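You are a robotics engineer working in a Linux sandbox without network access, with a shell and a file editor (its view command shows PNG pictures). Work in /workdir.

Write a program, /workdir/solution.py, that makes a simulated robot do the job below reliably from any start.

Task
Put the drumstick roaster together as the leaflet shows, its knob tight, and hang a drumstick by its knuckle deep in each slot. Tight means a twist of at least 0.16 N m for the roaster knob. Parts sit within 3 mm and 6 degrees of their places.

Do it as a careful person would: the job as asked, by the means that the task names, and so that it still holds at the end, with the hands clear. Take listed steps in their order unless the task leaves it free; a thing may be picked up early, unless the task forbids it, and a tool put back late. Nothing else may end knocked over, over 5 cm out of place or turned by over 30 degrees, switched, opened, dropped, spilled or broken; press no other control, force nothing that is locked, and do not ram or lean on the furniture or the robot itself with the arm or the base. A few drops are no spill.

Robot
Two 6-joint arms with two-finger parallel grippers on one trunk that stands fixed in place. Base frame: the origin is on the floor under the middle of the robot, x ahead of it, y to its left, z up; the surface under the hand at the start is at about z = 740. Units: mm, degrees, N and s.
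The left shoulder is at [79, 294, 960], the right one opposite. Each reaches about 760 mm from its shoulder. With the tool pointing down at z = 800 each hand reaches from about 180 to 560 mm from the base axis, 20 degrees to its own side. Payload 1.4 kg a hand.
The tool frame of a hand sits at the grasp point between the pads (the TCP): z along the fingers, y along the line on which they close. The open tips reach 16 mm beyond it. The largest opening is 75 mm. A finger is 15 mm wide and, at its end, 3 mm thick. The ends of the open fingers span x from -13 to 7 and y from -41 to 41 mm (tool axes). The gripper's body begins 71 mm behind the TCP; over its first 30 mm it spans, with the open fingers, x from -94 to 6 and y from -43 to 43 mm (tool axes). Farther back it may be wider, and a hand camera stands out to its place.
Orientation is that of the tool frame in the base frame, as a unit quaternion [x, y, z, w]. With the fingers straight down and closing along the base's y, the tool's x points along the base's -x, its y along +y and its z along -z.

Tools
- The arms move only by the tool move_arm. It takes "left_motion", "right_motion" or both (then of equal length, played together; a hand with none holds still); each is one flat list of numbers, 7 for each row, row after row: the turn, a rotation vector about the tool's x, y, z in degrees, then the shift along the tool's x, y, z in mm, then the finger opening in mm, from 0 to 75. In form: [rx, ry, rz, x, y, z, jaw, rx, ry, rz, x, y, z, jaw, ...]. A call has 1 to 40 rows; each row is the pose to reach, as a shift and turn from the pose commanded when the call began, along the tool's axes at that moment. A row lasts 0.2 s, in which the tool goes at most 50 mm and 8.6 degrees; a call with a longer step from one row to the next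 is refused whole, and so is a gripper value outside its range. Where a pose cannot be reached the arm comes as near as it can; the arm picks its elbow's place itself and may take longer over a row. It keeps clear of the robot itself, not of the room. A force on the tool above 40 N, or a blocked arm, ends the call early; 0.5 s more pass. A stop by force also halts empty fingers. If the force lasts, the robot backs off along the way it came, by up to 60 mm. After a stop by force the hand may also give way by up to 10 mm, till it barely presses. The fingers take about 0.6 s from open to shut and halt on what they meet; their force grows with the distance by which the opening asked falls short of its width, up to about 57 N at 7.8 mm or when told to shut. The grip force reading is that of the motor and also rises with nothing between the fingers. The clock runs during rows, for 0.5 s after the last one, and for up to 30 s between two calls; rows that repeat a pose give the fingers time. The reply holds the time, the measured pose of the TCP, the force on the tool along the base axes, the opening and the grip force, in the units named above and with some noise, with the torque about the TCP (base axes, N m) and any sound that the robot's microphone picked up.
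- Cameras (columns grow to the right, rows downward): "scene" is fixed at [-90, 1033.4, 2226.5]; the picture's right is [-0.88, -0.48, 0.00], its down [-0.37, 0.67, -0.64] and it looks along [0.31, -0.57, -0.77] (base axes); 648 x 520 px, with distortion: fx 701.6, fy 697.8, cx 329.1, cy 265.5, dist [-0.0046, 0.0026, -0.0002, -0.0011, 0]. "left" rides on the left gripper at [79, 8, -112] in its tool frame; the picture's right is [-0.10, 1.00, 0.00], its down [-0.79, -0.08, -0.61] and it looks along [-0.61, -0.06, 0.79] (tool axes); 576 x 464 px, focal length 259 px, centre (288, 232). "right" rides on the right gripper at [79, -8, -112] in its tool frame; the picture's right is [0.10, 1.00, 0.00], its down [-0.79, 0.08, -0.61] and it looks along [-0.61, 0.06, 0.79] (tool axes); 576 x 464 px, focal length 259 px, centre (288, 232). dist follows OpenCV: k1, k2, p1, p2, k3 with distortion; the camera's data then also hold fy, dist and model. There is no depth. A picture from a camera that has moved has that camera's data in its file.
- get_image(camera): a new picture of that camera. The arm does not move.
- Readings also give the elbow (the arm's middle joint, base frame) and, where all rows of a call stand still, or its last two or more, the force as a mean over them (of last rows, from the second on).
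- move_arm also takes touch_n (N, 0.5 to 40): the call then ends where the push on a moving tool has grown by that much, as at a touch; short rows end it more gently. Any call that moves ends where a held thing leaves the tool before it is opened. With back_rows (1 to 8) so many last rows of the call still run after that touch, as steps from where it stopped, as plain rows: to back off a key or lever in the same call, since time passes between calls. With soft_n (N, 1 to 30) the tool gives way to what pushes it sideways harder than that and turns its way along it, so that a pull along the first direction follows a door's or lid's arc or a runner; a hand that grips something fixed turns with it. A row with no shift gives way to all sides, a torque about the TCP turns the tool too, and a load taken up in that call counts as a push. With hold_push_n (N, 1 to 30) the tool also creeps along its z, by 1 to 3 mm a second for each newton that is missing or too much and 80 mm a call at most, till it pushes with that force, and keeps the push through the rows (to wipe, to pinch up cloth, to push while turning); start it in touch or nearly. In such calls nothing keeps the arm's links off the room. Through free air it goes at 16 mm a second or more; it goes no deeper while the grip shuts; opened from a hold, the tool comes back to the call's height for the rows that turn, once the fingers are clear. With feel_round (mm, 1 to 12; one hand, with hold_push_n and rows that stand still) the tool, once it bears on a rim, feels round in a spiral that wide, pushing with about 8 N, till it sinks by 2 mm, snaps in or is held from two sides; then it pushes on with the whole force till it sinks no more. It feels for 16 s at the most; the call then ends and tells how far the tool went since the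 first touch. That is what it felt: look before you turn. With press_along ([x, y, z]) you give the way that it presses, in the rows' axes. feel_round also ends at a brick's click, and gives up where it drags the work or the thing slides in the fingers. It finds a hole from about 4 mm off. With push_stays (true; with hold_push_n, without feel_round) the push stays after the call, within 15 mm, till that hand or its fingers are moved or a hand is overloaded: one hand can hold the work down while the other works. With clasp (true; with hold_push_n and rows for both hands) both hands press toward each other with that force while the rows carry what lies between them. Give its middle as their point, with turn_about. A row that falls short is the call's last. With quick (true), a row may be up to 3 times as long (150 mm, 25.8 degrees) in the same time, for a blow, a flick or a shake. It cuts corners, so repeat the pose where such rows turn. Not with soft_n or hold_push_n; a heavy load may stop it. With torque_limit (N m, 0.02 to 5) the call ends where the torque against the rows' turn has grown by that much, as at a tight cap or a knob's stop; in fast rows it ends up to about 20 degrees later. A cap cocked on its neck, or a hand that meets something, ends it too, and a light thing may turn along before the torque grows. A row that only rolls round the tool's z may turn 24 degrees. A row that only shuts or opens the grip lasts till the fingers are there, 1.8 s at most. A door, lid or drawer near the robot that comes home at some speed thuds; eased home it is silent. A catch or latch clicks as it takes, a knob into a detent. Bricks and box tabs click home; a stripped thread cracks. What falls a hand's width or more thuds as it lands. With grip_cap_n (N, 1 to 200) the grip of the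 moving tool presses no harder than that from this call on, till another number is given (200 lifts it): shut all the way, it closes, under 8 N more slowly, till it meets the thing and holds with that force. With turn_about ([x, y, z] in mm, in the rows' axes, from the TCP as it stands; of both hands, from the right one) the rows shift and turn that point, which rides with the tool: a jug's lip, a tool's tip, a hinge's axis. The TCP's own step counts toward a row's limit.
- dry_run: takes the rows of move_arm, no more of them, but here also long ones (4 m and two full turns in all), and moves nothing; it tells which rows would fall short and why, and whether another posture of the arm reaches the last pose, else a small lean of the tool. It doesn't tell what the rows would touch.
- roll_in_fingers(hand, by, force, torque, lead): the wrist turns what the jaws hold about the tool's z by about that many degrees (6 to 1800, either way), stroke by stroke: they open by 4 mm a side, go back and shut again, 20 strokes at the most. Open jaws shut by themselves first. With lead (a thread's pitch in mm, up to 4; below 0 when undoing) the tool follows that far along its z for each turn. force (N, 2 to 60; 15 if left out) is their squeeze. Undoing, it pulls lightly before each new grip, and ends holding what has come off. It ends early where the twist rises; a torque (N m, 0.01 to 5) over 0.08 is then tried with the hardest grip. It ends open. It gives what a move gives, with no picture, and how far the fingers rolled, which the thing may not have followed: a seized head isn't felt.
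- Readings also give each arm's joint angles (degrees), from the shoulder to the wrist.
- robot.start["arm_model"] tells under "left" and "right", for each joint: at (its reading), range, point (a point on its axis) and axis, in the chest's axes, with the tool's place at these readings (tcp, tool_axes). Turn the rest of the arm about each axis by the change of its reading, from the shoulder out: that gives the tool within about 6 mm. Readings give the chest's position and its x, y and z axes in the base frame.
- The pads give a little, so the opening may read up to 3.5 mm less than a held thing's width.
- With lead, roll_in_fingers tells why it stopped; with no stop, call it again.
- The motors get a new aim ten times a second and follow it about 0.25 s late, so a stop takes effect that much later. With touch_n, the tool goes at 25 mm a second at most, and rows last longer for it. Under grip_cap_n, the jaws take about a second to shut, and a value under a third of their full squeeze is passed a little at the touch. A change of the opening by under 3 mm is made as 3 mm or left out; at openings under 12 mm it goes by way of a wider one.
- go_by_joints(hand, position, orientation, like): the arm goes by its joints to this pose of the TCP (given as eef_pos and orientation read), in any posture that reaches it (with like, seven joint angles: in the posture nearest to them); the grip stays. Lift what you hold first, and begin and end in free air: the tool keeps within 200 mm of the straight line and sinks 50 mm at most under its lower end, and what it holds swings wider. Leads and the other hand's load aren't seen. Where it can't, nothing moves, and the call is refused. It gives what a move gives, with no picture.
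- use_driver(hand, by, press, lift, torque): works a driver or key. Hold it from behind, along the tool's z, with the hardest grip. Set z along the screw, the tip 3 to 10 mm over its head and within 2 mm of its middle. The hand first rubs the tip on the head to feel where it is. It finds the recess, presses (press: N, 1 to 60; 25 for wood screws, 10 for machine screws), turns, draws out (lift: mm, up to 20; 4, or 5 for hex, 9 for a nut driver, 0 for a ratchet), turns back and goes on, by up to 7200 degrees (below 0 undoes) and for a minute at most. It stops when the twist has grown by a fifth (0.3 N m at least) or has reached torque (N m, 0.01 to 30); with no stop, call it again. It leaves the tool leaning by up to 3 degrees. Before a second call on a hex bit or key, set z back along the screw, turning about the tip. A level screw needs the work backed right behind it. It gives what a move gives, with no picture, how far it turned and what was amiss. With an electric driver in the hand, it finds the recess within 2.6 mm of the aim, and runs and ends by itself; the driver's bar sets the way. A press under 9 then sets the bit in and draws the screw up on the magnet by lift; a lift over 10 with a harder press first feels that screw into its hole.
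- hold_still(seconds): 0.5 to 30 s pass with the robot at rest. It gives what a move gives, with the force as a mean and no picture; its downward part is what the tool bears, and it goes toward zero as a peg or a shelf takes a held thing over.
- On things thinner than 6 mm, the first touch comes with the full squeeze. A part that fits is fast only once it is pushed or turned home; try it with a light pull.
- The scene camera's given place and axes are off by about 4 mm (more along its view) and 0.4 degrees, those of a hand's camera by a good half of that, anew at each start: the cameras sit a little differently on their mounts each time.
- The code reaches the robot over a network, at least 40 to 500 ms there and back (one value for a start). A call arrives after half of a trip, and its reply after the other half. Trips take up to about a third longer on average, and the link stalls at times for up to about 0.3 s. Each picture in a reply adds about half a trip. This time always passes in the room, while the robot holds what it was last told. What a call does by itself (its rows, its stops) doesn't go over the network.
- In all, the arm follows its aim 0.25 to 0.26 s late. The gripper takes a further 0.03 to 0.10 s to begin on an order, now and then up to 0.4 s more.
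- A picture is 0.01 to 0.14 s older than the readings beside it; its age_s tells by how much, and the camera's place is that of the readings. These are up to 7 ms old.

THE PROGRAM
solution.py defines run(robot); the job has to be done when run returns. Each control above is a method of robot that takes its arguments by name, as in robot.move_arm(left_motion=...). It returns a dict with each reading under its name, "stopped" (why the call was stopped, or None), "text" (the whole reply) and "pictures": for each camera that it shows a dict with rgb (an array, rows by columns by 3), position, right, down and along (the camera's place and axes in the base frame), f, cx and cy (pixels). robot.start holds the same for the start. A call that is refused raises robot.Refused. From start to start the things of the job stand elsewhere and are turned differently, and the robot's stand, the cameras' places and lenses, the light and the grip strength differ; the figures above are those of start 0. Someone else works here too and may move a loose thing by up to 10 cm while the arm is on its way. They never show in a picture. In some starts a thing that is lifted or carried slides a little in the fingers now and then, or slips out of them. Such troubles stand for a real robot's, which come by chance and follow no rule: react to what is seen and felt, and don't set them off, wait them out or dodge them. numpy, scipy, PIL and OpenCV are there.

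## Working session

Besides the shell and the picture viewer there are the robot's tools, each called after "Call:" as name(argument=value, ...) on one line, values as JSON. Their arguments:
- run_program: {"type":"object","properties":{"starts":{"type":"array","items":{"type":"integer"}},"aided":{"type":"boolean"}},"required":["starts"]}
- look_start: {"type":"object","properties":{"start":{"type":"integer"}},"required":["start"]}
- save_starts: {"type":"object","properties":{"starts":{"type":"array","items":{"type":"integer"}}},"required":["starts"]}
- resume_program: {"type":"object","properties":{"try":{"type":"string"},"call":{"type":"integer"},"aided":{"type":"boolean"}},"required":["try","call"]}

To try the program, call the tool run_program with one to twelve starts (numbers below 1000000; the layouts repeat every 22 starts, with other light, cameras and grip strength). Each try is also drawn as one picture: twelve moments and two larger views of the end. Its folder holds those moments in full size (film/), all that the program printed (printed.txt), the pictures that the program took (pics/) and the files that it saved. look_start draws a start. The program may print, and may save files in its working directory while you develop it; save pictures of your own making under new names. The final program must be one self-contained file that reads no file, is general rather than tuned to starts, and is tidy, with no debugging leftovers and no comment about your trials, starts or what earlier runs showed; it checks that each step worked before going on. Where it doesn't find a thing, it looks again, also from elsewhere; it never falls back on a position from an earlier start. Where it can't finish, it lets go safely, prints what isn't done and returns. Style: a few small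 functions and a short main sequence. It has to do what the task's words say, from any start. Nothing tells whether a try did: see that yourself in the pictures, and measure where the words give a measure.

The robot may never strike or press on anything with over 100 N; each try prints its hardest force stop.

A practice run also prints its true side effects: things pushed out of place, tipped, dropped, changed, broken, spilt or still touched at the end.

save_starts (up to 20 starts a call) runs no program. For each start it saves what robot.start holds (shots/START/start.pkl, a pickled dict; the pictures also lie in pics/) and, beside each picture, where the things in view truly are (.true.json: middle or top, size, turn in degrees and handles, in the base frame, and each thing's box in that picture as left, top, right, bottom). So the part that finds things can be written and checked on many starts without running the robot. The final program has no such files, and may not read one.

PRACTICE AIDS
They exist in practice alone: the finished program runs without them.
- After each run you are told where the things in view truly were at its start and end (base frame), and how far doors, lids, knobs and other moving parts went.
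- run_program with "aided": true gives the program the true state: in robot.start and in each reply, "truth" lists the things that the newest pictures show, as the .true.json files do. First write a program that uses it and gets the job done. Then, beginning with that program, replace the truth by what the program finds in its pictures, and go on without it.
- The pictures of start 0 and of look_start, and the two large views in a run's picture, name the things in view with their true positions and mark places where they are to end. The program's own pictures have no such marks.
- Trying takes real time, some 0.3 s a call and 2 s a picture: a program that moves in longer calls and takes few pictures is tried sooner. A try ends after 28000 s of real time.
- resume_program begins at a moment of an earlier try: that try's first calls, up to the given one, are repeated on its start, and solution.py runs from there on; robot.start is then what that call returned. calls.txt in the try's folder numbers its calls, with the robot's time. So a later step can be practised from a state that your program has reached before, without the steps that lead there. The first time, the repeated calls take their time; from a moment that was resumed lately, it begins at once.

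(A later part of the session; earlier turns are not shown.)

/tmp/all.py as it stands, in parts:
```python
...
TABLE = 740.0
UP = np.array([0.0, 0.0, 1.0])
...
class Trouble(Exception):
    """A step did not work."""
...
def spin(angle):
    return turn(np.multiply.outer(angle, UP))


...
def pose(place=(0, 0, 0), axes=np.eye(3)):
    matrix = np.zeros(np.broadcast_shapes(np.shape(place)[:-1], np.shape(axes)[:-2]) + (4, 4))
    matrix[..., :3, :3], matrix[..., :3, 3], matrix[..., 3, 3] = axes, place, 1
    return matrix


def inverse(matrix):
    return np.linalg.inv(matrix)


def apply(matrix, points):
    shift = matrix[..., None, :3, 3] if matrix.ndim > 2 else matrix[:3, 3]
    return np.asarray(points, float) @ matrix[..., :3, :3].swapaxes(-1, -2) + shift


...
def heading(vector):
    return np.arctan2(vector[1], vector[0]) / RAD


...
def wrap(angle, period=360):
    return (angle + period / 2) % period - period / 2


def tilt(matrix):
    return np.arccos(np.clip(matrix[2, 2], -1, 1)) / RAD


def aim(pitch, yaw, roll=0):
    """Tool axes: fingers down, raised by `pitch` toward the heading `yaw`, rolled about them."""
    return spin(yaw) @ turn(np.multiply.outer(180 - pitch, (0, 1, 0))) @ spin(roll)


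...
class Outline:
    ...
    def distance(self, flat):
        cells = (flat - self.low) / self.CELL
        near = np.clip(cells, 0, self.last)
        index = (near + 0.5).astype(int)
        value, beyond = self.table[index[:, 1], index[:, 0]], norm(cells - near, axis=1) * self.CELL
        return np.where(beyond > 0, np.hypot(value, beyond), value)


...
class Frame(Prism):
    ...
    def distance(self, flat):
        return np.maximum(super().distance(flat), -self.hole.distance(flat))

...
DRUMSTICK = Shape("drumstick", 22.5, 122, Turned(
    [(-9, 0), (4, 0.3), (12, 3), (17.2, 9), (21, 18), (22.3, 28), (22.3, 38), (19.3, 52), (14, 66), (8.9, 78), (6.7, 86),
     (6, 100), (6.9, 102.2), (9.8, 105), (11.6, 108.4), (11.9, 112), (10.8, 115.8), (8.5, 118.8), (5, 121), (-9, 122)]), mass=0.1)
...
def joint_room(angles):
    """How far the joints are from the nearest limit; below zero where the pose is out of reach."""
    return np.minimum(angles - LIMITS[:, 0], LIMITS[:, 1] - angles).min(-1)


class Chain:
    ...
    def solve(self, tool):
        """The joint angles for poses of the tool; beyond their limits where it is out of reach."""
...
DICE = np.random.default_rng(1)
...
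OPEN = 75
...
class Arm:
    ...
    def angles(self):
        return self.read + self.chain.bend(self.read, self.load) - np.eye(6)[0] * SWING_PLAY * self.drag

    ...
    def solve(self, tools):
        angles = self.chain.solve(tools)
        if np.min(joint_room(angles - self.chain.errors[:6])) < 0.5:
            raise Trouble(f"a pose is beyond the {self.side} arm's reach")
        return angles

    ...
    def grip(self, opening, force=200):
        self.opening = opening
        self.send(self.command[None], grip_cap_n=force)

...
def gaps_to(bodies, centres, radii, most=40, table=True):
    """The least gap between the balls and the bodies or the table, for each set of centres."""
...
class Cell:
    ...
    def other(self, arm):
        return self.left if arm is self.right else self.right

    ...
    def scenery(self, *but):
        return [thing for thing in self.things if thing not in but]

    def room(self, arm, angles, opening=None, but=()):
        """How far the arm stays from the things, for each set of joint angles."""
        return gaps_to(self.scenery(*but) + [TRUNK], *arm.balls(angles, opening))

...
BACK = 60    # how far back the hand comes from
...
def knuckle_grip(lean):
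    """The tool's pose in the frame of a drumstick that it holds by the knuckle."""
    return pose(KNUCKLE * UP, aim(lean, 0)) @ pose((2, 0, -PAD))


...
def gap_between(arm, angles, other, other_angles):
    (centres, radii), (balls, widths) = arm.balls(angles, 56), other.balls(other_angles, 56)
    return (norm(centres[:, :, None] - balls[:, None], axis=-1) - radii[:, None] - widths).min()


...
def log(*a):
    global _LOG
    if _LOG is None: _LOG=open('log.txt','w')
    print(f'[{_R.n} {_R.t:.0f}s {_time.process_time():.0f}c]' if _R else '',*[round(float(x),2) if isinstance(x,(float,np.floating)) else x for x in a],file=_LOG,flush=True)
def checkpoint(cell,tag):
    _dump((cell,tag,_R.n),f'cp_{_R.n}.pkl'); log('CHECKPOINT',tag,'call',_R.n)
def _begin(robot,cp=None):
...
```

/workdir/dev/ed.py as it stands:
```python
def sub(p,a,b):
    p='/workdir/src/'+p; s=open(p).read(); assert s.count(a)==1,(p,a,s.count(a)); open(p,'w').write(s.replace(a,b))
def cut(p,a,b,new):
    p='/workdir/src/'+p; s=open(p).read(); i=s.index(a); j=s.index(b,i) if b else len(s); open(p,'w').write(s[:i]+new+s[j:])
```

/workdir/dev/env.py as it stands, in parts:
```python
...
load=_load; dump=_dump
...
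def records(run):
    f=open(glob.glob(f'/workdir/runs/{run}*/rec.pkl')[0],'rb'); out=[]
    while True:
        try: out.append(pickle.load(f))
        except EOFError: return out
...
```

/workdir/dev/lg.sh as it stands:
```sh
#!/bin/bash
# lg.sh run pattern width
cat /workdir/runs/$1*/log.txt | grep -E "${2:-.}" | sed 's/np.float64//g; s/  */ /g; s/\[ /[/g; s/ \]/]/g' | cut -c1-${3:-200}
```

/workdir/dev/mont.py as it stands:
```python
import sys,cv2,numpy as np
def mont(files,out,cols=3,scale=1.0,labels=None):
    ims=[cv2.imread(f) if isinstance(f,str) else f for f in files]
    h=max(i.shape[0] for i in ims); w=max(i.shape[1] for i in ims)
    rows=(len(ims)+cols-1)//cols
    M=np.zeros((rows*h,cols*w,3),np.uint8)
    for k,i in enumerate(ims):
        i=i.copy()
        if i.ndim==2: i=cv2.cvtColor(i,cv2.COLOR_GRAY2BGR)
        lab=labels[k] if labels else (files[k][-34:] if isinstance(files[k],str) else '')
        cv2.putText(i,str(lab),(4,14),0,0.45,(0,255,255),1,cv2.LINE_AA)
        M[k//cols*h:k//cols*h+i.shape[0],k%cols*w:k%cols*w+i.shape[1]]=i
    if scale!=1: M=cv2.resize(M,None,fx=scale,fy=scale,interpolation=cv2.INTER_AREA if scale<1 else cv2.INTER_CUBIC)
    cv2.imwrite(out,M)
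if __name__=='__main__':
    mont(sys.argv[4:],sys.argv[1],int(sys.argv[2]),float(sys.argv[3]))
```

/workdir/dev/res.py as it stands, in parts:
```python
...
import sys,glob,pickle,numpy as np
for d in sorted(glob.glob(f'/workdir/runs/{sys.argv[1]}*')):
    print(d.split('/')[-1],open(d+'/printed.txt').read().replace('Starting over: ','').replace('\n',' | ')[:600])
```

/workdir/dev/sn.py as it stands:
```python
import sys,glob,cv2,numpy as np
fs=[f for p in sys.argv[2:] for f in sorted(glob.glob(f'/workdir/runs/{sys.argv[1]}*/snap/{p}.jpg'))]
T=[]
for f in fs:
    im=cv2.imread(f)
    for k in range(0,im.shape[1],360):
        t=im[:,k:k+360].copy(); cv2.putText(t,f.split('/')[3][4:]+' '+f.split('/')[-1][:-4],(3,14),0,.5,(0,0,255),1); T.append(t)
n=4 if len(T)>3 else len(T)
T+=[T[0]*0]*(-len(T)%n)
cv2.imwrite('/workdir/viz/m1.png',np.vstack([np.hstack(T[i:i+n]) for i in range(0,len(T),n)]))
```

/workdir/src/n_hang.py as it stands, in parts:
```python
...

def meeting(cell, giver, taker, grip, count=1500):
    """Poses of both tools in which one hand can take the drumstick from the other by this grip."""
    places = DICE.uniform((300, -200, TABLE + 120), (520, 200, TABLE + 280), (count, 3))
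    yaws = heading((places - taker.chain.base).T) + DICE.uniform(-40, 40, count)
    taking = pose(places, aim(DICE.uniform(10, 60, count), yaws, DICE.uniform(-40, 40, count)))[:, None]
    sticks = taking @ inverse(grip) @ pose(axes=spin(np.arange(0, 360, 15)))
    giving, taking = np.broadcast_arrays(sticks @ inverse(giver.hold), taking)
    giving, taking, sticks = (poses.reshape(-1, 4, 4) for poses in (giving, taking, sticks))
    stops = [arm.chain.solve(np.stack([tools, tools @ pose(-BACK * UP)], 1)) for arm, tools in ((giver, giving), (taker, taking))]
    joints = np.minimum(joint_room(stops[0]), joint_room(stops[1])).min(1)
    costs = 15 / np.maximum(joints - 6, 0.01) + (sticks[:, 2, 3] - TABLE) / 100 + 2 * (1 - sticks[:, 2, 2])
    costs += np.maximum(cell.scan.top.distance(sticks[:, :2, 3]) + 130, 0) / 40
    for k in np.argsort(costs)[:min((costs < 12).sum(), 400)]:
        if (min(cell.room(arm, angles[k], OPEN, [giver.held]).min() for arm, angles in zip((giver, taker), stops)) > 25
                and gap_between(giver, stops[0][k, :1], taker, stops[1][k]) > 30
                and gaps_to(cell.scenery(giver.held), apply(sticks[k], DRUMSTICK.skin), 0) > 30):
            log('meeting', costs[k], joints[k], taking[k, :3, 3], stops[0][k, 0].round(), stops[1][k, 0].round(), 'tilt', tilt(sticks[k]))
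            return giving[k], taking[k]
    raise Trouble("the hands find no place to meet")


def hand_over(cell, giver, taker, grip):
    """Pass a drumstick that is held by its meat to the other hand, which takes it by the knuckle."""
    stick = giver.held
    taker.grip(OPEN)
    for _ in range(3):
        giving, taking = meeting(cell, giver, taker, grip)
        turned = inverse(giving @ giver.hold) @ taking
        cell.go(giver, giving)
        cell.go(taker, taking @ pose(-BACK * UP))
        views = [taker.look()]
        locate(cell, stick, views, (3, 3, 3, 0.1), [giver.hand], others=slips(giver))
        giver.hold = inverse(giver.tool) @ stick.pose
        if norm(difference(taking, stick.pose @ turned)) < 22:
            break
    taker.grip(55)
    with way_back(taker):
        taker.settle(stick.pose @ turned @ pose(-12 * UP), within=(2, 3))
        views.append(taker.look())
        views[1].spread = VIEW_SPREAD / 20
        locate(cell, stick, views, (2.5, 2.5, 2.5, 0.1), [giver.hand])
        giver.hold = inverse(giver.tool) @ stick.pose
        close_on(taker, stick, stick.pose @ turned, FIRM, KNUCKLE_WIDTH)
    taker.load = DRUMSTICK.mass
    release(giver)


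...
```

Call:
run_program(starts=[9,45,24,27,28,29], aided=true)

```text
start 9: the program ran to its end; ended at 1918 s after 884 calls; force stops 0; side effects: none; picture: runs/033_start9/film.png
truly, at the start (base frame, mm): roaster pan middle [498.0, -186.0, 758.0], turned -95.0 degrees; roaster post middle [542.0, -738.0, 754.0], turned -163.0 degrees; smoke cup middle [318.0, -123.0, 756.0], turned 52.0 degrees; smoke cup lid middle [303.0, -460.0, 750.0], turned -33.0 degrees; spacer tube middle [319.0, -576.0, 775.0], turned -88.0 degrees; slotted wheel middle [500.0, -430.0, 761.0], turned -90.0 degrees; chicken drumstick middle [376.0, 247.0, 762.0], turned 146.0 degrees; chicken drumstick middle [441.0, 233.0, 762.0], turned -31.0 degrees; chicken drumstick middle [507.0, 219.0, 762.0], turned 142.0 degrees; chicken drumstick middle [572.0, 205.0, 762.0], turned -31.0 degrees; chicken drumstick middle [346.0, 108.0, 762.0], turned 147.0 degrees; chicken drumstick middle [412.0, 94.0, 762.0], turned -37.0 degrees; chicken drumstick middle [477.0, 80.0, 762.0], turned 150.0 degrees; chicken drumstick middle [543.0, 66.0, 762.0], turned -35.0 degrees; roaster knob middle [281.0, -262.0, 753.0], turned 10.0 degrees; post holder middle [512.0, -587.0, 759.0], turned -73.0 degrees
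truly, at the end (base frame, mm): roaster pan middle [429.0, -225.0, 758.0], turned -95.0 degrees; smoke cup middle [427.0, -225.0, 796.0], turned -122.0 degrees; smoke cup lid middle [427.0, -225.0, 816.0], turned 18.0 degrees; spacer tube middle [429.0, -226.0, 862.0], turned -42.0 degrees; slotted wheel middle [429.0, -225.0, 906.0], turned -99.0 degrees; chicken drumstick middle [418.0, -290.0, 855.0], turned -38.0 degrees; chicken drumstick middle [469.0, -277.0, 855.0], turned -175.0 degrees; chicken drumstick middle [483.0, -186.0, 855.0], turned -147.0 degrees; chicken drumstick middle [391.0, -170.0, 855.0], turned -95.0 degrees; chicken drumstick middle [375.0, -264.0, 855.0], turned -109.0 degrees; chicken drumstick middle [495.0, -234.0, 855.0], turned -125.0 degrees; chicken drumstick middle [441.0, -158.0, 855.0], turned -138.0 degrees; chicken drumstick middle [363.0, -213.0, 855.0], turned -120.0 degrees; roaster knob middle [429.0, -225.0, 929.0], turned -26.0 degrees; wheel rest middle [500.0, -430.0, 746.0], turned -90.0 degrees; post holder middle [512.0, -587.0, 759.0], turned -73.0 degrees
Starting over: the roaster post had to be put down, to be gripped anew
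Starting over: the hands find no place to meet
Starting over: the hands find no place to meet
The roaster is put together, and a drumstick hangs in each slot.

start 45: the program ran to its end; ended at 1969 s after 909 calls; force stops 0; side effects: none; picture: runs/033_start45/film.png
truly, at the start (base frame, mm): roaster pan middle [433.0, -153.0, 758.0], turned 6.0 degrees; roaster post middle [588.0, -519.0, 830.0], turned -172.0 degrees; smoke cup middle [324.0, -366.0, 756.0], turned -59.0 degrees; smoke cup lid middle [486.0, -663.0, 750.0], turned -174.0 degrees; spacer tube middle [373.0, -446.0, 775.0], turned 125.0 degrees; slotted wheel middle [500.0, -380.0, 761.0], turned -90.0 degrees; chicken drumstick middle [330.0, 224.0, 762.0], turned 155.0 degrees; chicken drumstick middle [397.0, 221.0, 762.0], turned -22.0 degrees; chicken drumstick middle [464.0, 218.0, 762.0], turned 151.0 degrees; chicken drumstick middle [531.0, 214.0, 762.0], turned -22.0 degrees; chicken drumstick middle [323.0, 83.0, 762.0], turned 156.0 degrees; chicken drumstick middle [390.0, 79.0, 762.0], turned -28.0 degrees; chicken drumstick middle [457.0, 76.0, 762.0], turned 159.0 degrees; chicken drumstick middle [523.0, 72.0, 762.0], turned -26.0 degrees; roaster knob middle [282.0, -501.0, 753.0], turned 153.0 degrees; sheet pan middle [427.0, 148.0, 746.0], turned -93.0 degrees
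truly, at the end (base frame, mm): roaster pan middle [433.0, -153.0, 758.0], turned 6.0 degrees; smoke cup middle [433.0, -153.0, 796.0], turned 167.0 degrees; smoke cup lid middle [433.0, -153.0, 816.0], turned -115.0 degrees; spacer tube middle [432.0, -152.0, 862.0], turned 153.0 degrees; slotted wheel middle [433.0, -153.0, 906.0], turned -93.0 degrees; chicken drumstick middle [390.0, -102.0, 855.0], turned -87.0 degrees; chicken drumstick middle [483.0, -109.0, 855.0], turned -89.0 degrees; chicken drumstick middle [437.0, -85.0, 855.0], turned -39.0 degrees; chicken drumstick middle [367.0, -151.0, 855.0], turned -118.0 degrees; chicken drumstick middle [385.0, -199.0, 855.0], turned -27.0 degrees; chicken drumstick middle [500.0, -157.0, 855.0], turned -135.0 degrees; chicken drumstick middle [478.0, -204.0, 855.0], turned -70.0 degrees; chicken drumstick middle [429.0, -220.0, 855.0], turned -105.0 degrees; roaster knob middle [433.0, -153.0, 929.0], turned -132.0 degrees; post holder middle [520.0, -520.0, 759.0], turned -90.0 degrees; wheel rest middle [500.0, -380.0, 746.0], turned -90.0 degrees
Starting over: the hands find no place to meet
Starting over: the hands find no place to meet
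Starting over: the hands find no place to meet
The roaster is put together, and a drumstick hangs in each slot.

start 24: the program ran to its end; ended at 2201 s after 873 calls; force stops 0; side effects: none; picture: runs/033_start24/film.png
truly, at the start (base frame, mm): roaster pan middle [561.0, -83.0, 758.0], turned 22.0 degrees; roaster post middle [465.0, -548.0, 830.0], turned -55.0 degrees; smoke cup middle [380.0, -546.0, 756.0], turned -132.0 degrees; smoke cup lid middle [405.0, -421.0, 750.0], turned 158.0 degrees; spacer tube middle [716.0, -560.0, 775.0], turned 4.0 degrees; slotted wheel middle [550.0, -330.0, 761.0], turned -90.0 degrees; chicken drumstick middle [436.0, 385.0, 762.0], turned 133.0 degrees; chicken drumstick middle [496.0, 357.0, 762.0], turned -44.0 degrees; chicken drumstick middle [557.0, 328.0, 762.0], turned 129.0 degrees; chicken drumstick middle [617.0, 299.0, 762.0], turned -45.0 degrees; chicken drumstick middle [375.0, 257.0, 762.0], turned 134.0 degrees; chicken drumstick middle [435.0, 228.0, 762.0], turned -51.0 degrees; chicken drumstick middle [496.0, 200.0, 762.0], turned 137.0 degrees; chicken drumstick middle [556.0, 171.0, 762.0], turned -49.0 degrees; roaster knob middle [354.0, -276.0, 753.0], turned 48.0 degrees; sheet pan middle [496.0, 278.0, 746.0], turned -115.0 degrees
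truly, at the end (base frame, mm): roaster pan middle [448.0, -178.0, 758.0], turned 14.0 degrees; smoke cup middle [448.0, -179.0, 796.0], turned -115.0 degrees; smoke cup lid middle [450.0, -179.0, 816.0], turned 160.0 degrees; spacer tube middle [449.0, -177.0, 862.0], turned 23.0 degrees; slotted wheel middle [448.0, -178.0, 906.0], turned -75.0 degrees; chicken drumstick middle [507.0, -210.0, 855.0], turned -137.0 degrees; chicken drumstick middle [513.0, -161.0, 855.0], turned -100.0 degrees; chicken drumstick middle [417.0, -236.0, 855.0], turned 166.0 degrees; chicken drumstick middle [467.0, -242.0, 855.0], turned -92.0 degrees; chicken drumstick middle [432.0, -113.0, 855.0], turned -99.0 degrees; chicken drumstick middle [481.0, -120.0, 855.0], turned -103.0 degrees; chicken drumstick middle [391.0, -144.0, 855.0], turned -148.0 degrees; chicken drumstick middle [384.0, -194.0, 855.0], turned -73.0 degrees; roaster knob middle [448.0, -178.0, 929.0], turned 37.0 degrees; post holder middle [570.0, -470.0, 759.0], turned -90.0 degrees; wheel rest middle [550.0, -330.0, 746.0], turned -90.0 degrees
Starting over: the left arm was stopped: stopped in row 10 (left hand): the held thing left the tool; the commanded pose is now the measured one
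Starting over: the hands find no place to meet
The roaster is put together, and a drumstick hangs in each slot.

start 27: the program ran to its end; ended at 1838 s after 739 calls; force stops 0; side effects: none; picture: runs/033_start27/film.png
truly, at the start (base frame, mm): roaster pan middle [545.0, -133.0, 758.0], turned -95.0 degrees; roaster post middle [539.0, -617.0, 830.0], turned 66.0 degrees; smoke cup middle [380.0, -454.0, 756.0], turned -45.0 degrees; smoke cup lid middle [373.0, -290.0, 750.0], turned 103.0 degrees; spacer tube middle [345.0, -157.0, 775.0], turned 13.0 degrees; slotted wheel middle [550.0, -380.0, 761.0], turned -90.0 degrees; chicken drumstick middle [375.0, 276.0, 762.0], turned 151.0 degrees; chicken drumstick middle [442.0, 267.0, 762.0], turned -26.0 degrees; chicken drumstick middle [508.0, 258.0, 762.0], turned 147.0 degrees; chicken drumstick middle [575.0, 249.0, 762.0], turned -27.0 degrees; chicken drumstick middle [356.0, 135.0, 762.0], turned 151.0 degrees; chicken drumstick middle [423.0, 126.0, 762.0], turned -33.0 degrees; chicken drumstick middle [489.0, 117.0, 762.0], turned 154.0 degrees; chicken drumstick middle [556.0, 108.0, 762.0], turned -31.0 degrees; roaster knob middle [462.0, -528.0, 753.0], turned -96.0 degrees; sheet pan middle [465.0, 192.0, 746.0], turned -98.0 degrees
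truly, at the end (base frame, mm): roaster pan middle [442.0, -163.0, 758.0], turned -96.0 degrees; smoke cup middle [443.0, -162.0, 796.0], turned -40.0 degrees; smoke cup lid middle [442.0, -163.0, 816.0], turned 93.0 degrees; spacer tube middle [441.0, -162.0, 862.0], turned -37.0 degrees; slotted wheel middle [442.0, -163.0, 906.0], turned -104.0 degrees; chicken drumstick middle [427.0, -228.0, 855.0], turned -123.0 degrees; chicken drumstick middle [459.0, -99.0, 855.0], turned -121.0 degrees; chicken drumstick middle [507.0, -179.0, 855.0], turned -135.0 degrees; chicken drumstick middle [378.0, -147.0, 855.0], turned -128.0 degrees; chicken drumstick middle [476.0, -220.0, 855.0], turned -83.0 degrees; chicken drumstick middle [499.0, -128.0, 855.0], turned -141.0 degrees; chicken drumstick middle [409.0, -106.0, 855.0], turned -81.0 degrees; chicken drumstick middle [384.0, -198.0, 855.0], turned -111.0 degrees; roaster knob middle [442.0, -163.0, 929.0], turned -61.0 degrees; post holder middle [570.0, -520.0, 759.0], turned -90.0 degrees; wheel rest middle [550.0, -380.0, 746.0], turned -90.0 degrees
The roaster is put together, and a drumstick hangs in each slot.

start 28: the program ran to its end; ended at 2033 s after 850 calls; force stops 0; side effects: none; picture: runs/033_start28/film.png
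truly, at the start (base frame, mm): roaster pan middle [531.0, -18.0, 758.0], turned 87.0 degrees; roaster post middle [316.0, -408.0, 830.0], turned -32.0 degrees; smoke cup middle [415.0, -348.0, 756.0], turned 16.0 degrees; smoke cup lid middle [342.0, -197.0, 750.0], turned -73.0 degrees; spacer tube middle [482.0, -446.0, 775.0], turned -65.0 degrees; slotted wheel middle [583.0, -270.0, 761.0], turned 1.0 degrees; chicken drumstick middle [430.0, 418.0, 762.0], turned 143.0 degrees; chicken drumstick middle [494.0, 400.0, 762.0], turned -34.0 degrees; chicken drumstick middle [559.0, 382.0, 762.0], turned 139.0 degrees; chicken drumstick middle [623.0, 363.0, 762.0], turned -35.0 degrees; chicken drumstick middle [391.0, 281.0, 762.0], turned 144.0 degrees; chicken drumstick middle [456.0, 263.0, 762.0], turned -41.0 degrees; chicken drumstick middle [520.0, 245.0, 762.0], turned 146.0 degrees; chicken drumstick middle [585.0, 227.0, 762.0], turned -39.0 degrees; roaster knob middle [446.0, -521.0, 753.0], turned 162.0 degrees; sheet pan middle [507.0, 322.0, 746.0], turned -106.0 degrees
truly, at the end (base frame, mm): roaster pan middle [422.0, -156.0, 758.0], turned 87.0 degrees; smoke cup middle [421.0, -155.0, 796.0], turned 8.0 degrees; smoke cup lid middle [422.0, -156.0, 816.0], turned -108.0 degrees; spacer tube middle [421.0, -155.0, 862.0], turned -43.0 degrees; slotted wheel middle [422.0, -155.0, 906.0], turned -8.0 degrees; chicken drumstick middle [431.0, -89.0, 855.0], turned -99.0 degrees; chicken drumstick middle [488.0, -166.0, 855.0], turned -125.0 degrees; chicken drumstick middle [475.0, -116.0, 855.0], turned -148.0 degrees; chicken drumstick middle [369.0, -197.0, 855.0], turned -95.0 degrees; chicken drumstick middle [355.0, -147.0, 855.0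], turned -165.0 degrees; chicken drumstick middle [381.0, -103.0, 855.0], turned -77.0 degrees; chicken drumstick middle [461.0, -209.0, 855.0], turned -118.0 degrees; chicken drumstick middle [411.0, -223.0, 855.0], turned -13.0 degrees; roaster knob middle [422.0, -156.0, 929.0], turned -174.0 degrees; sheet pan middle [507.0, 322.0, 746.0], turned -106.0 degrees; post holder middle [570.0, -420.0, 759.0], turned -90.0 degrees
Starting over: the roaster post isn't where it should be
The roaster is put together, and a drumstick hangs in each slot.

start 29: the program ran to its end; ended at 1133 s after 438 calls; force stops 0; side effects: dr leg6 is still touched; picture: runs/033_start29/film.png
truly, at the start (base frame, mm): roaster pan middle [470.0, -80.0, 758.0], turned -90.0 degrees; roaster post middle [284.0, -375.0, 830.0], turned 107.0 degrees; smoke cup middle [299.0, -292.0, 756.0], turned 109.0 degrees; smoke cup lid middle [323.0, -556.0, 750.0], turned 93.0 degrees; spacer tube middle [293.0, -466.0, 775.0], turned 71.0 degrees; slotted wheel middle [469.0, -315.0, 761.0], turned 95.0 degrees; chicken drumstick middle [340.0, 328.0, 762.0], turned 159.0 degrees; chicken drumstick middle [407.0, 329.0, 762.0], turned -18.0 degrees; chicken drumstick middle [474.0, 330.0, 762.0], turned 155.0 degrees; chicken drumstick middle [541.0, 331.0, 762.0], turned -19.0 degrees; chicken drumstick middle [342.0, 186.0, 762.0], turned 160.0 degrees; chicken drumstick middle [409.0, 187.0, 762.0], turned -25.0 degrees; chicken drumstick middle [476.0, 188.0, 762.0], turned 163.0 degrees; chicken drumstick middle [543.0, 189.0, 762.0], turned -23.0 degrees; roaster knob middle [430.0, -561.0, 753.0], turned -76.0 degrees; sheet pan middle [442.0, 259.0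, 746.0], turned -89.0 degrees
truly, at the end (base frame, mm): roaster pan middle [419.0, -119.0, 758.0], turned -91.0 degrees; smoke cup middle [419.0, -118.0, 796.0], turned -138.0 degrees; smoke cup lid middle [420.0, -118.0, 816.0], turned 144.0 degrees; spacer tube middle [420.0, -119.0, 862.0], turned 166.0 degrees; slotted wheel middle [419.0, -119.0, 906.0], turned 88.0 degrees; chicken drumstick middle [340.0, 328.0, 762.0], turned 159.0 degrees; chicken drumstick middle [407.0, 329.0, 762.0], turned -18.0 degrees; chicken drumstick middle [474.0, 330.0, 762.0], turned 155.0 degrees; chicken drumstick middle [541.0, 331.0, 762.0], turned -19.0 degrees; chicken drumstick middle [342.0, 186.0, 762.0], turned 160.0 degrees; chicken drumstick middle [528.0, -101.0, 874.0], turned 172.0 degrees; chicken drumstick middle [476.0, 188.0, 762.0], turned 163.0 degrees; chicken drumstick middle [543.0, 189.0, 762.0], turned -23.0 degrees; roaster knob middle [419.0, -119.0, 929.0], turned -40.0 degrees; wheel rest middle [500.0, -330.0, 746.0], turned -90.0 degrees; leaflet middle [806.0, 22.0, 873.0], turned -89.0 degrees
Starting over: the fingers didn't close well on the smoke cup lid
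Starting over: the slotted wheel isn't where it should be
Starting over: the drumstick can't be brought to its place as it is held
Starting over: the drumstick can't be brought to its place as it is held
Starting over: the drumstick can't be brought to its place as it is held
Starting over: the drumstick can't be brought to its place as it is held
Starting over: the drumstick can't be brought to its place as it is held
Not done: hang a drumstick, hang a drumstick, hang a drumstick, hang a drumstick, hang a drumstick, hang a drumstick, hang a drumstick, hang a drumstick
```

```bash
cd /workdir/dev; cat > yaw.py <<'E'
from env import *
for d in sorted(glob.glob(f'/workdir/runs/{sys.argv[1]}*')):
    f=open(d+'/rec.pkl','rb'); n=-1; last={}; out=[]; prev=None
    marks={int(l.split()[-1]):l.split('CHECKPOINT ')[1].split(' call')[0].split()[-1][:5] for l in open(d+'/log.txt') if 'CHECKPOINT' in l}
    while True:
        try: name,k,r=pickle.load(f)
        except EOFError: break
        n+=1
        for t in r.get('truth') or []: last[t['name']]=(t,n)
        if n in marks and marks[n] in('post','tube','wheel','knob','drawn','tight','hung'):
            p=last['roaster pan'][0]['yaw']; o=[f"{wrap(last[k][0]['yaw']-p,90):.0f}"+('' if last[k][1]>n-4 else '?') for k in('roaster post','slotted wheel')]
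            out.append(marks[n]+' '+(o[0] if marks[n] in('post','tube') else o[1] if marks[n]=='hung' else '/'.join(o)))
    print(d[-10:],', '.join(out).replace('hung ',''))
E
python yaw.py 033; python yaw.py 032; ./lg.sh 033_start29 'TROUBLE|gripped|let go' 230 | sed -n '3,22p'; ./lg.sh 033_start28 'TROUBLE' 230
```

```text
33_start24 post -1, tube 0, wheel 0/5, knob 0/5, drawn 3/8, tight -5/-1, -1, -2, -1, -1, 1, -1, -2, 1
33_start27 post -1, tube 0, wheel 0/-1, knob 0/-1, drawn 1/0, tight -5/-6, -7, -7, -7, -7, -8, -8, -8, -8
33_start28 post 3, tube 2, wheel 2/2, knob 2/2, drawn 1/4, tight -4/-2, -2, -3, -2, -3, -3, -5, -4, -5
33_start29 post -1, tube -1, wheel -2/-2, knob -1/-2, drawn 5/10, tight -6/-1
33_start45 post -2, tube -1, wheel -2/-3, drawn -2/-3, tight -4/-5, -5, -5, -8, -8, -9, -10, -10, -9
033_start9 post -2, tube -1, wheel -1/-2, knob -1/-2, drawn 5/9, tight -6/-1, -1, -1, -1, -1, -1, -3, -4, -4
32_start13 post -2, tube -1, wheel -2/-5, knob -2/-5, drawn 0/0, tight -5/-5, -5, -5, -5, -5, -5, -5, -5, -5
32_start22 post 0, tube 0, wheel 0/-2, knob 0/-2, drawn 0/1, tight -5/-5, -4, -4, -4, -6, -6, -6, -6, -5
32_start45 post -1, tube 0, wheel 0/-1, drawn 0/-1, tight -6/-7
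032_start9 
[49 131s 76c] gripped 15.5 54.2 [1.61 -0.78 0.23 0.23 -0.09 0.1]
[84 208s 81c] gripped 55.1 54.0 [0.23 -0.01 0.41 0.09 -0.1 0.18]
[118 285s 84c] gripped 0.0 27.0 [0.42 0.02 0.3 0.14 -0.1 0.01]
[120 289s 84c] TROUBLE the fingers didn't close well on the smoke cup lid [('fit_part', 1613), ('fetch', 1522), ('take_hold', 1499), ('close_on', 1510)]
[121 291s 84c] let go left 75.1 75 None
[122 293s 84c] let go right 49.7 50 None
[169 405s 101c] gripped 32.8 54.4 [-0.68 1.04 0.37 0.22 0.15 0.35]
[204 482s 104c] gripped 29.9 54.0 [-0.31 -0.19 0.74 0.08 -0.26 0.09]
[238 554s 106c] gripped 31.9 53.9 [1.05 0.59 0.13 0.2 -0.11 -0.15]
[272 624s 110c] gripped 36.5 53.3 [-0.86 0.54 -0.84 0.38 -0. 0.03]
[303 686s 112c] gripped 4.9 53.4 [2.31 1.25 1.6 -0.27 -1.13 2.37]
[405 1042s 117c] gripped 43.0 7.7 [-0.13 -0.48 -1.42 0.14 0.34 -0.12]
[418 1077s 119c] gripped 21.6 23.9 [0.94 0.39 0.25 0.19 -0.2 -0.14]
[425 1096s 120c] TROUBLE the slotted wheel isn't where it should be [('hang_one', 1970), ('slide_in', 1913), ('sight_slot', 1887), ('locate', 1116), ('check', 1103)]
[426 1099s 120c] let go left 59.0 58.9 None
[427 1101s 120c] let go right 21.4 0 drumstick
[427 1101s 121c] TROUBLE the drumstick can't be brought to its place as it is held [('let_go', 1563), ('put_down', 1546), ('best_way', 1375)]
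[428 1104s 121c] let go left 59.0 58.9 None
[429 1106s 121c] let go right 21.4 0 drumstick
[429 1106s 122c] TROUBLE the drumstick can't be brought to its place as it is held [('let_go', 1563), ('put_down', 1546), ('best_way', 1375)]
[185 396s 107c] TROUBLE the roaster post isn't where it should be [('fit_part', 1625), ('check', 1103)]
```

```bash
cd /workdir; dev/lg.sh 033_start29 '.' 200 | sed -n '/^\[418/,/TROUBLE/p'; dev/lg.sh 033_start28 '.' 200 | grep -B8 TROUBLE | head -12;  for s in 9 45 24; do dev/lg.sh 033_start$s 'meeting|locate drum|TROUBLE|HANG' 170 | grep -B3 'no place' | cut -c1-150; done; python dev/sn.py 033_start29 '0425*' '0118*' '011[0-5]*'; cp viz/m1.png viz/m2.png; python dev/sn.py 033_start28 '0185*'; python -c "
import cv2,numpy as np
a=cv2.imread('viz/m2.png');b=cv2.imread('viz/m1.png');b=np.pad(b,((0,0),(0,a.shape[1]-b.shape[1]),(0,0)));cv2.imwrite('viz/m1.png',np.vstack([a,b]))"
```

```text
[418 1077s 119c] gripped 21.6 23.9 [0.94 0.39 0.25 0.19 -0.2 -0.14]
[425 1096s 120c] locate slotted wheel 0.24 [-0.11 -0.87 0.48 -0.05 -0.03 -1.2]
[425 1096s 120c] true: wheel [419.0, -119.0, 906.0] err [-10.3 -14.39 1.16] tilt 0/0.6 yaw 88/7
[425 1096s 120c] TROUBLE the slotted wheel isn't where it should be [('hang_one', 1970), ('slide_in', 1913), ('sight_slot', 1887), ('locate', 1116), ('check', 1103)]
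[172 373s 105c] true: wheel [583.0, -270.0, 761.0] err [-3.6 12.51 -0.15] tilt 0/0.3 yaw 1/2
[178 386s 105c] gripped 31.9 53.7 [0.88 -0.12 -0.3 0.07 0.06 0.05]
[180 388s 106c] locate slotted wheel 0.75 [0.67 -0.09 0.19 0.1 -0.08 -0.]
[180 388s 106c] true: wheel [579.0, -270.0, 795.0] err [-3.06 12.27 -0.68] tilt 1/1.0 yaw 1/2
[183 396s 106c] locate slotted wheel 0.75 [-0.06 0.03 0.03 0. 0.01 0.03]
[183 396s 106c] true: wheel [442.0, -70.0, 955.0] err [-7.47 8.05 -0.32] tilt 1/0.7 yaw -2/-0
[185 396s 107c] both [('wheel', 0.72), (' post', 0.33)] [0.19 -0.1 -0.88 0.02 0.2 -0.04] [-2.48 0.26 -0.88 -0.02 -0.73 -0.09] view [0.37 -0.05 -0.41]
[185 396s 107c] true: wheel [442.0, -70.0, 955.0] err [-7.24 7.94 -1.18] tilt 1/0.9 yaw -2/-0 | post [531.0, -18.0, 838.0] err [-13.18 9. -1.2] tilt 0/0.4 yaw -1/89
[185 396s 107c] TROUBLE the roaster post isn't where it should be [('fit_part', 1625), ('check', 1103)]
[481 1081s 151c] HANG slot 7 lean 30.0
[482 1082s 151c] meeting 2.26 21.57 [376.44 75.83 937.36] [-0. 38. 29. 34. -66. -87.] [40. 21. 17. 1. 30. 4.] tilt 31.74
[485 1095s 154c] locate drumstick 0.57 [6.13 9.99 40.65 87.2 -3.14 -13.23]
[485 1095s 154c] TROUBLE the hands find no place to meet [('hang_one', 1969), ('hand_over', 1861), ('meeting', 1853)]
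--
[668 1473s 185c] HANG slot 3 lean 37.5
[669 1474s 185c] meeting 2.62 17.75 [414.58 8.24 954.02] [-11. 45. 13. 22. -70. -99.] [36. 10. 30. -8. 11. 16.] tilt 26.99
[672 1486s 186c] locate drumstick 0.65 [0.58 8.56 1.4 17.08 1.98 2.73]
[672 1486s 186c] TROUBLE the hands find no place to meet [('hang_one', 1969), ('hand_over', 1861), ('meeting', 1853)]
[339 765s 152c] HANG slot 0 lean 22.5
[340 766s 152c] meeting 2.02 27.31 [392.97 75.91 927.43] [-1. 34. 26. 32. -54. -91.] [39. 24. 12. 5. 25. 13.] tilt 35.64
[343 778s 155c] locate drumstick 0.43 [-0.9 14.69 22.3 48.74 0.03 -0.51]
[343 778s 155c] TROUBLE the hands find no place to meet [('hang_one', 1969), ('hand_over', 1861), ('meeting', 1853)]
--
[400 902s 171c] HANG slot 0 lean 22.5
[401 903s 172c] meeting 2.0 31.12 [500.07 -33.3 977.7] [-21. 35. 24. -41. -49. 20.] [25. 36. -27. 49. 14. 15.] tilt 20.28
[404 913s 175c] locate drumstick 0.51 [-4.27 14.96 6.8 35.66 11.6 4.65]
[404 913s 175c] TROUBLE the hands find no place to meet [('hang_one', 1969), ('hand_over', 1861), ('meeting', 1853)]
--
[595 1310s 225c] HANG slot 2 lean 30.0
[596 1311s 225c] meeting 3.45 13.87 [435.03 76.59 962.] [0. 44. 16. 23. -74. -90.] [39. 23. 11. -1. 19. 7.] tilt 31.43
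[599 1318s 228c] locate drumstick 0.48 [-6.02 10.53 44.66 91.01 -0.56 8.48]
[599 1318s 228c] TROUBLE the hands find no place to meet [('hang_one', 1969), ('hand_over', 1861), ('meeting', 1853)]
[688 1744s 161c] locate drumstick 0.58 [-0.78 0.71 -0.51 0.05 -0. -0.13]
[690 1749s 161c] locate drumstick 0.59 [2.01 -0.79 -0.49 -0.15 0.08 -0.18]
[698 1768s 161c] HANG slot 5 lean 30.0
[699 1769s 161c] TROUBLE the hands find no place to meet [('hang_one', 1969), ('hand_over', 1861), ('meeting', 1853)]
```

View /workdir/viz/m1.png

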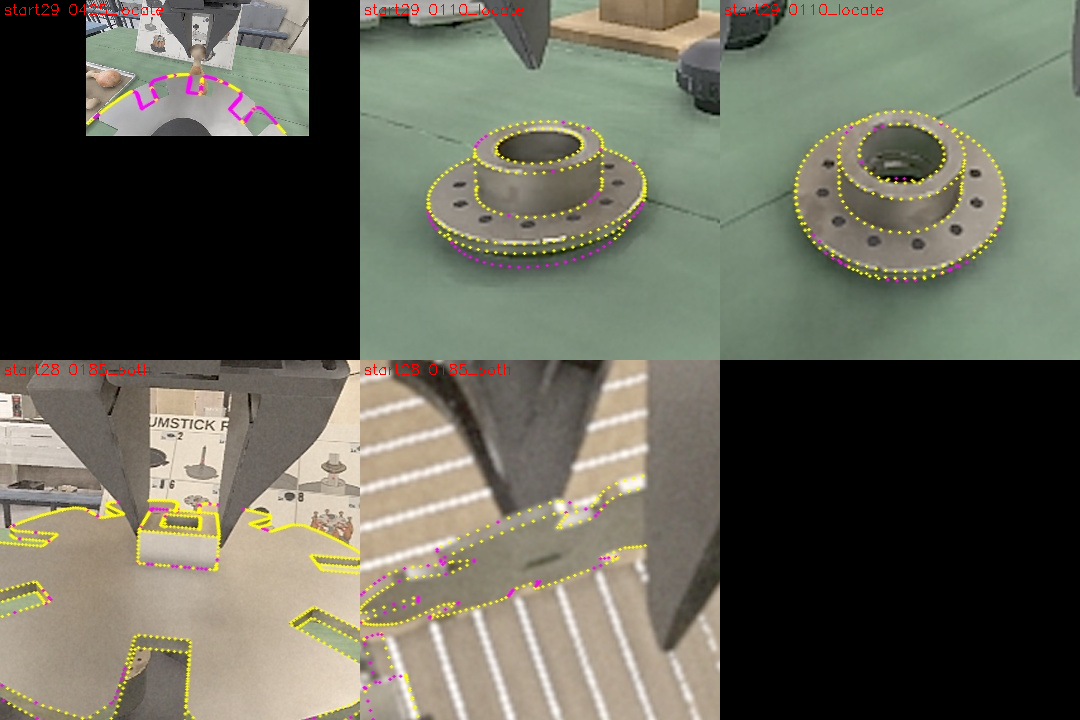

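```bash
cd /workdir/dev; ./lg.sh 033_start29 'true:  lid|true: lid' 100 | head -5; cat > t48.py <<'E'
from env import *
for f in ('9/cp_672','9/cp_485','45/cp_343','45/cp_404','45/cp_599','24/cp_699'):
    cell=load(f'/workdir/runs/033_start{f}.pkl')[0]; giver=[a for a in cell.arms if a.held][0]; taker=cell.other(giver); grip=knuckle_grip(30); count=1500
    places = DICE.uniform((300, -200, TABLE + 120), (520, 200, TABLE + 280), (count, 3))
    yaws = heading((places - taker.chain.base).T) + DICE.uniform(-40, 40, count)
    taking = pose(places, aim(DICE.uniform(10, 60, count), yaws, DICE.uniform(-40, 40, count)))[:, None]
    sticks = taking @ inverse(grip) @ pose(axes=spin(np.arange(0, 360, 15)))
    giving, taking = np.broadcast_arrays(sticks @ inverse(giver.hold), taking)
    giving, taking, sticks = (poses.reshape(-1, 4, 4) for poses in (giving, taking, sticks))
    stops = [arm.chain.solve(np.stack([tools, tools @ pose(-BACK * UP)], 1)) for arm, tools in ((giver, giving), (taker, taking))]
    joints = np.minimum(joint_room(stops[0]), joint_room(stops[1])).min(1)
    costs = 15 / np.maximum(joints - 6, 0.01) + (sticks[:, 2, 3] - TABLE) / 100 + 2 * (1 - sticks[:, 2, 2])
    costs += np.maximum(cell.scan.top.distance(sticks[:, :2, 3]) + 130, 0) / 40
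    R=np.array([(min(cell.room(arm, angles[k], OPEN, [giver.held]).min() for arm, angles in zip((giver, taker), stops)),gap_between(giver, stops[0][k, :1], taker, stops[1][k]),gaps_to(cell.scenery(giver.held), apply(sticks[k], DRUMSTICK.skin), 0)) for k in np.argsort(costs)[:min((costs < 12).sum(), 400)]])
    print(f,giver.side,'axis in tool',giver.hold[:3,2],'n',(costs<12).sum(),'room ok',(R[:,0]>25).sum(),'gap pct',np.percentile(R[:,1],[50,90,100]).round(),'both',((R[:,0]>25)&(R[:,1]>15)).sum())
E
python t48.py
```

```text
9/cp_672 left axis in tool [ 0.91 -0.08  0.41] n 9 room ok 2 gap pct [61. 64. 64.] both 2Traceback (most recent call last):
  File "/workdir/dev/t48.py", line 15, in <module>
    print(f,giver.side,'axis in tool',giver.hold[:3,2],'n',(costs<12).sum(),'room ok',(R[:,0]>25).sum(),'gap pct',np.percentile(R[:,1],[50,90,100]).round(),'both',((R[:,0]>25)&(R[:,1]>15)).sum())
                                                                                       ~^^^^^
IndexError: too many indices for array: array is 1-dimensional, but 2 were indexed
```

```bash
cd /workdir/dev; cat > e1.py <<'E'
from ed import *
cut('n_hang.py','def meeting(','def hand_over(','''def meeting(cell, giver, taker, grip, count=1500):
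    """Poses of both tools in which one hand can take the drumstick from the other by this grip."""
    for freedom in (40, 70, 90, 90, 90):
        places = DICE.uniform((300, -200, TABLE + 120), (520, 200, TABLE + 240 + freedom), (count, 3))
        pitches, yaws, rolls = DICE.uniform(-freedom, freedom, (3, count))
        taking = pose(places, aim(15 + freedom / 2 + 0.6 * pitches, heading((places - taker.chain.base).T) + yaws, rolls))[:, None]
        sticks = taking @ inverse(grip) @ pose(axes=spin(np.arange(0, 360, 15)))
        giving, taking = np.broadcast_arrays(sticks @ inverse(giver.hold), taking)
        giving, taking, sticks = (poses.reshape(-1, 4, 4) for poses in (giving, taking, sticks))
        stops = [arm.chain.solve(np.stack([tools, tools @ pose(-BACK * UP)], 1)) for arm, tools in ((giver, giving), (taker, taking))]
        joints = np.minimum(joint_room(stops[0]), joint_room(stops[1])).min(1)
        costs = 15 / np.maximum(joints - 6, 0.01) + (sticks[:, 2, 3] - TABLE) / 100 + 2 * (1 - sticks[:, 2, 2])
        costs += np.maximum(cell.scan.top.distance(sticks[:, :2, 3]) + 130, 0) / 40
        for k in np.argsort(costs)[:min((costs < 2 + freedom / 10).sum(), 400)]:
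            if (min(cell.room(arm, angles[k], OPEN, [giver.held]).min() for arm, angles in zip((giver, taker), stops)) > 25
                    and gap_between(giver, stops[0][k, :1], taker, stops[1][k]) > 42 - 0.3 * freedom
                    and gaps_to(cell.scenery(giver.held), apply(sticks[k], DRUMSTICK.skin), 0) > 30):
                log('meeting', freedom, costs[k], joints[k], taking[k, :3, 3], stops[0][k, 0].round(), stops[1][k, 0].round(), 'tilt', tilt(sticks[k]))
                return giving[k], taking[k]
    raise Trouble("the hands find no place to meet")


''')
E
python e1.py; cat > t48.py <<'E'
from env import *
for f in ('9/cp_672','9/cp_485','45/cp_343','45/cp_404','45/cp_599','24/cp_699'):
    cell=load(f'/workdir/runs/033_start{f}.pkl')[0]; giver=[a for a in cell.arms if a.held][0]; taker=cell.other(giver); t=time.time()
    print(f,giver.hold[:3,2],end='')
    try: meeting(cell,giver,taker,knuckle_grip(30))
    except Trouble as e: print(e)
E
python t48.py; ./lg.sh 033_start29 '.' 150 | sed -n '/^\[110/,/^\[169/p' | grep -i "true\|NOW\|PLAN"
```

```text
9/cp_672 [ 0.91 -0.08  0.41] meeting 70 2.26 22.03 [465.   194.96 876.75] [ 21.  46.  24.  24. -65. -84.] [ 38.  67. -34.  -6.  61.  -7.] tilt 48.94
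9/cp_485 [-0.1   0.03  0.99]the hands find no place to meet
45/cp_343 [ 0.66 -0.02  0.75] meeting 70 4.72 16.3 [411.37  94.52 988.43] [  9.  20.  36.  19. -72. -95.] [ 34.  28.  27. -52.  41.  42.] tilt 66.61
45/cp_404 [-0.7   0.01  0.71] meeting 70 3.42 29.03 [ 486.2     5.83 1013.31] [-14.  18.  45. -58. -50.  24.] [22. 24.  2.  9. 37. 37.] tilt 51.42
45/cp_599 [-0.28  0.08  0.96] meeting 90 5.6 18.8 [ 466.72   90.09 1039.72] [ -2.  -9.  58. -42. -54.  50.] [ 26.  44.  -2. -52.  63.  69.] tilt 79.08
24/cp_699 [ 0.92 -0.    0.38] meeting 70 3.56 19.48 [ 423.74   48.69 1005.76] [ -3.  30.  21.  22. -67. -98.] [ 35.  12.  23. -11.  19.  28.] tilt 45.12
[110 267s 84c] true: p lid [323.0, -556.0, 750.0] err [-26.58 -14.33 1.18] tilt 0/0.2 yaw 93/-0
[158 370s 87c] true: post [470.0, -80.0, 838.0] err [-8.88 -15.97 -1.07] tilt 0/0.8 yaw 89/-3
[158 370s 100c] NOW pan 0.69 heel 0.81 tick 0.73 tick 0.75 tick 0.63 tick 0.70 tick 0.71 tick 0.70 tick 0.70 tick 0.63 tray 0.62 flet 0.69 lder 0.82 k
[158 370s 100c] PLAN smoke cup lid right 3.07 tool z [0.33 -0.19 -0.92] at [338.72 -489.92 750.05] None
[161 390s 100c] true: p lid [362.0, -475.0, 750.0] err [-24.51 -14.91 0.93] tilt 0/0.2 yaw 93/0
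[163 393s 101c] true: p lid [362.0, -475.0, 750.0] err [-23.79 -14.55 1.13] tilt 0/0.3 yaw 93/0
```

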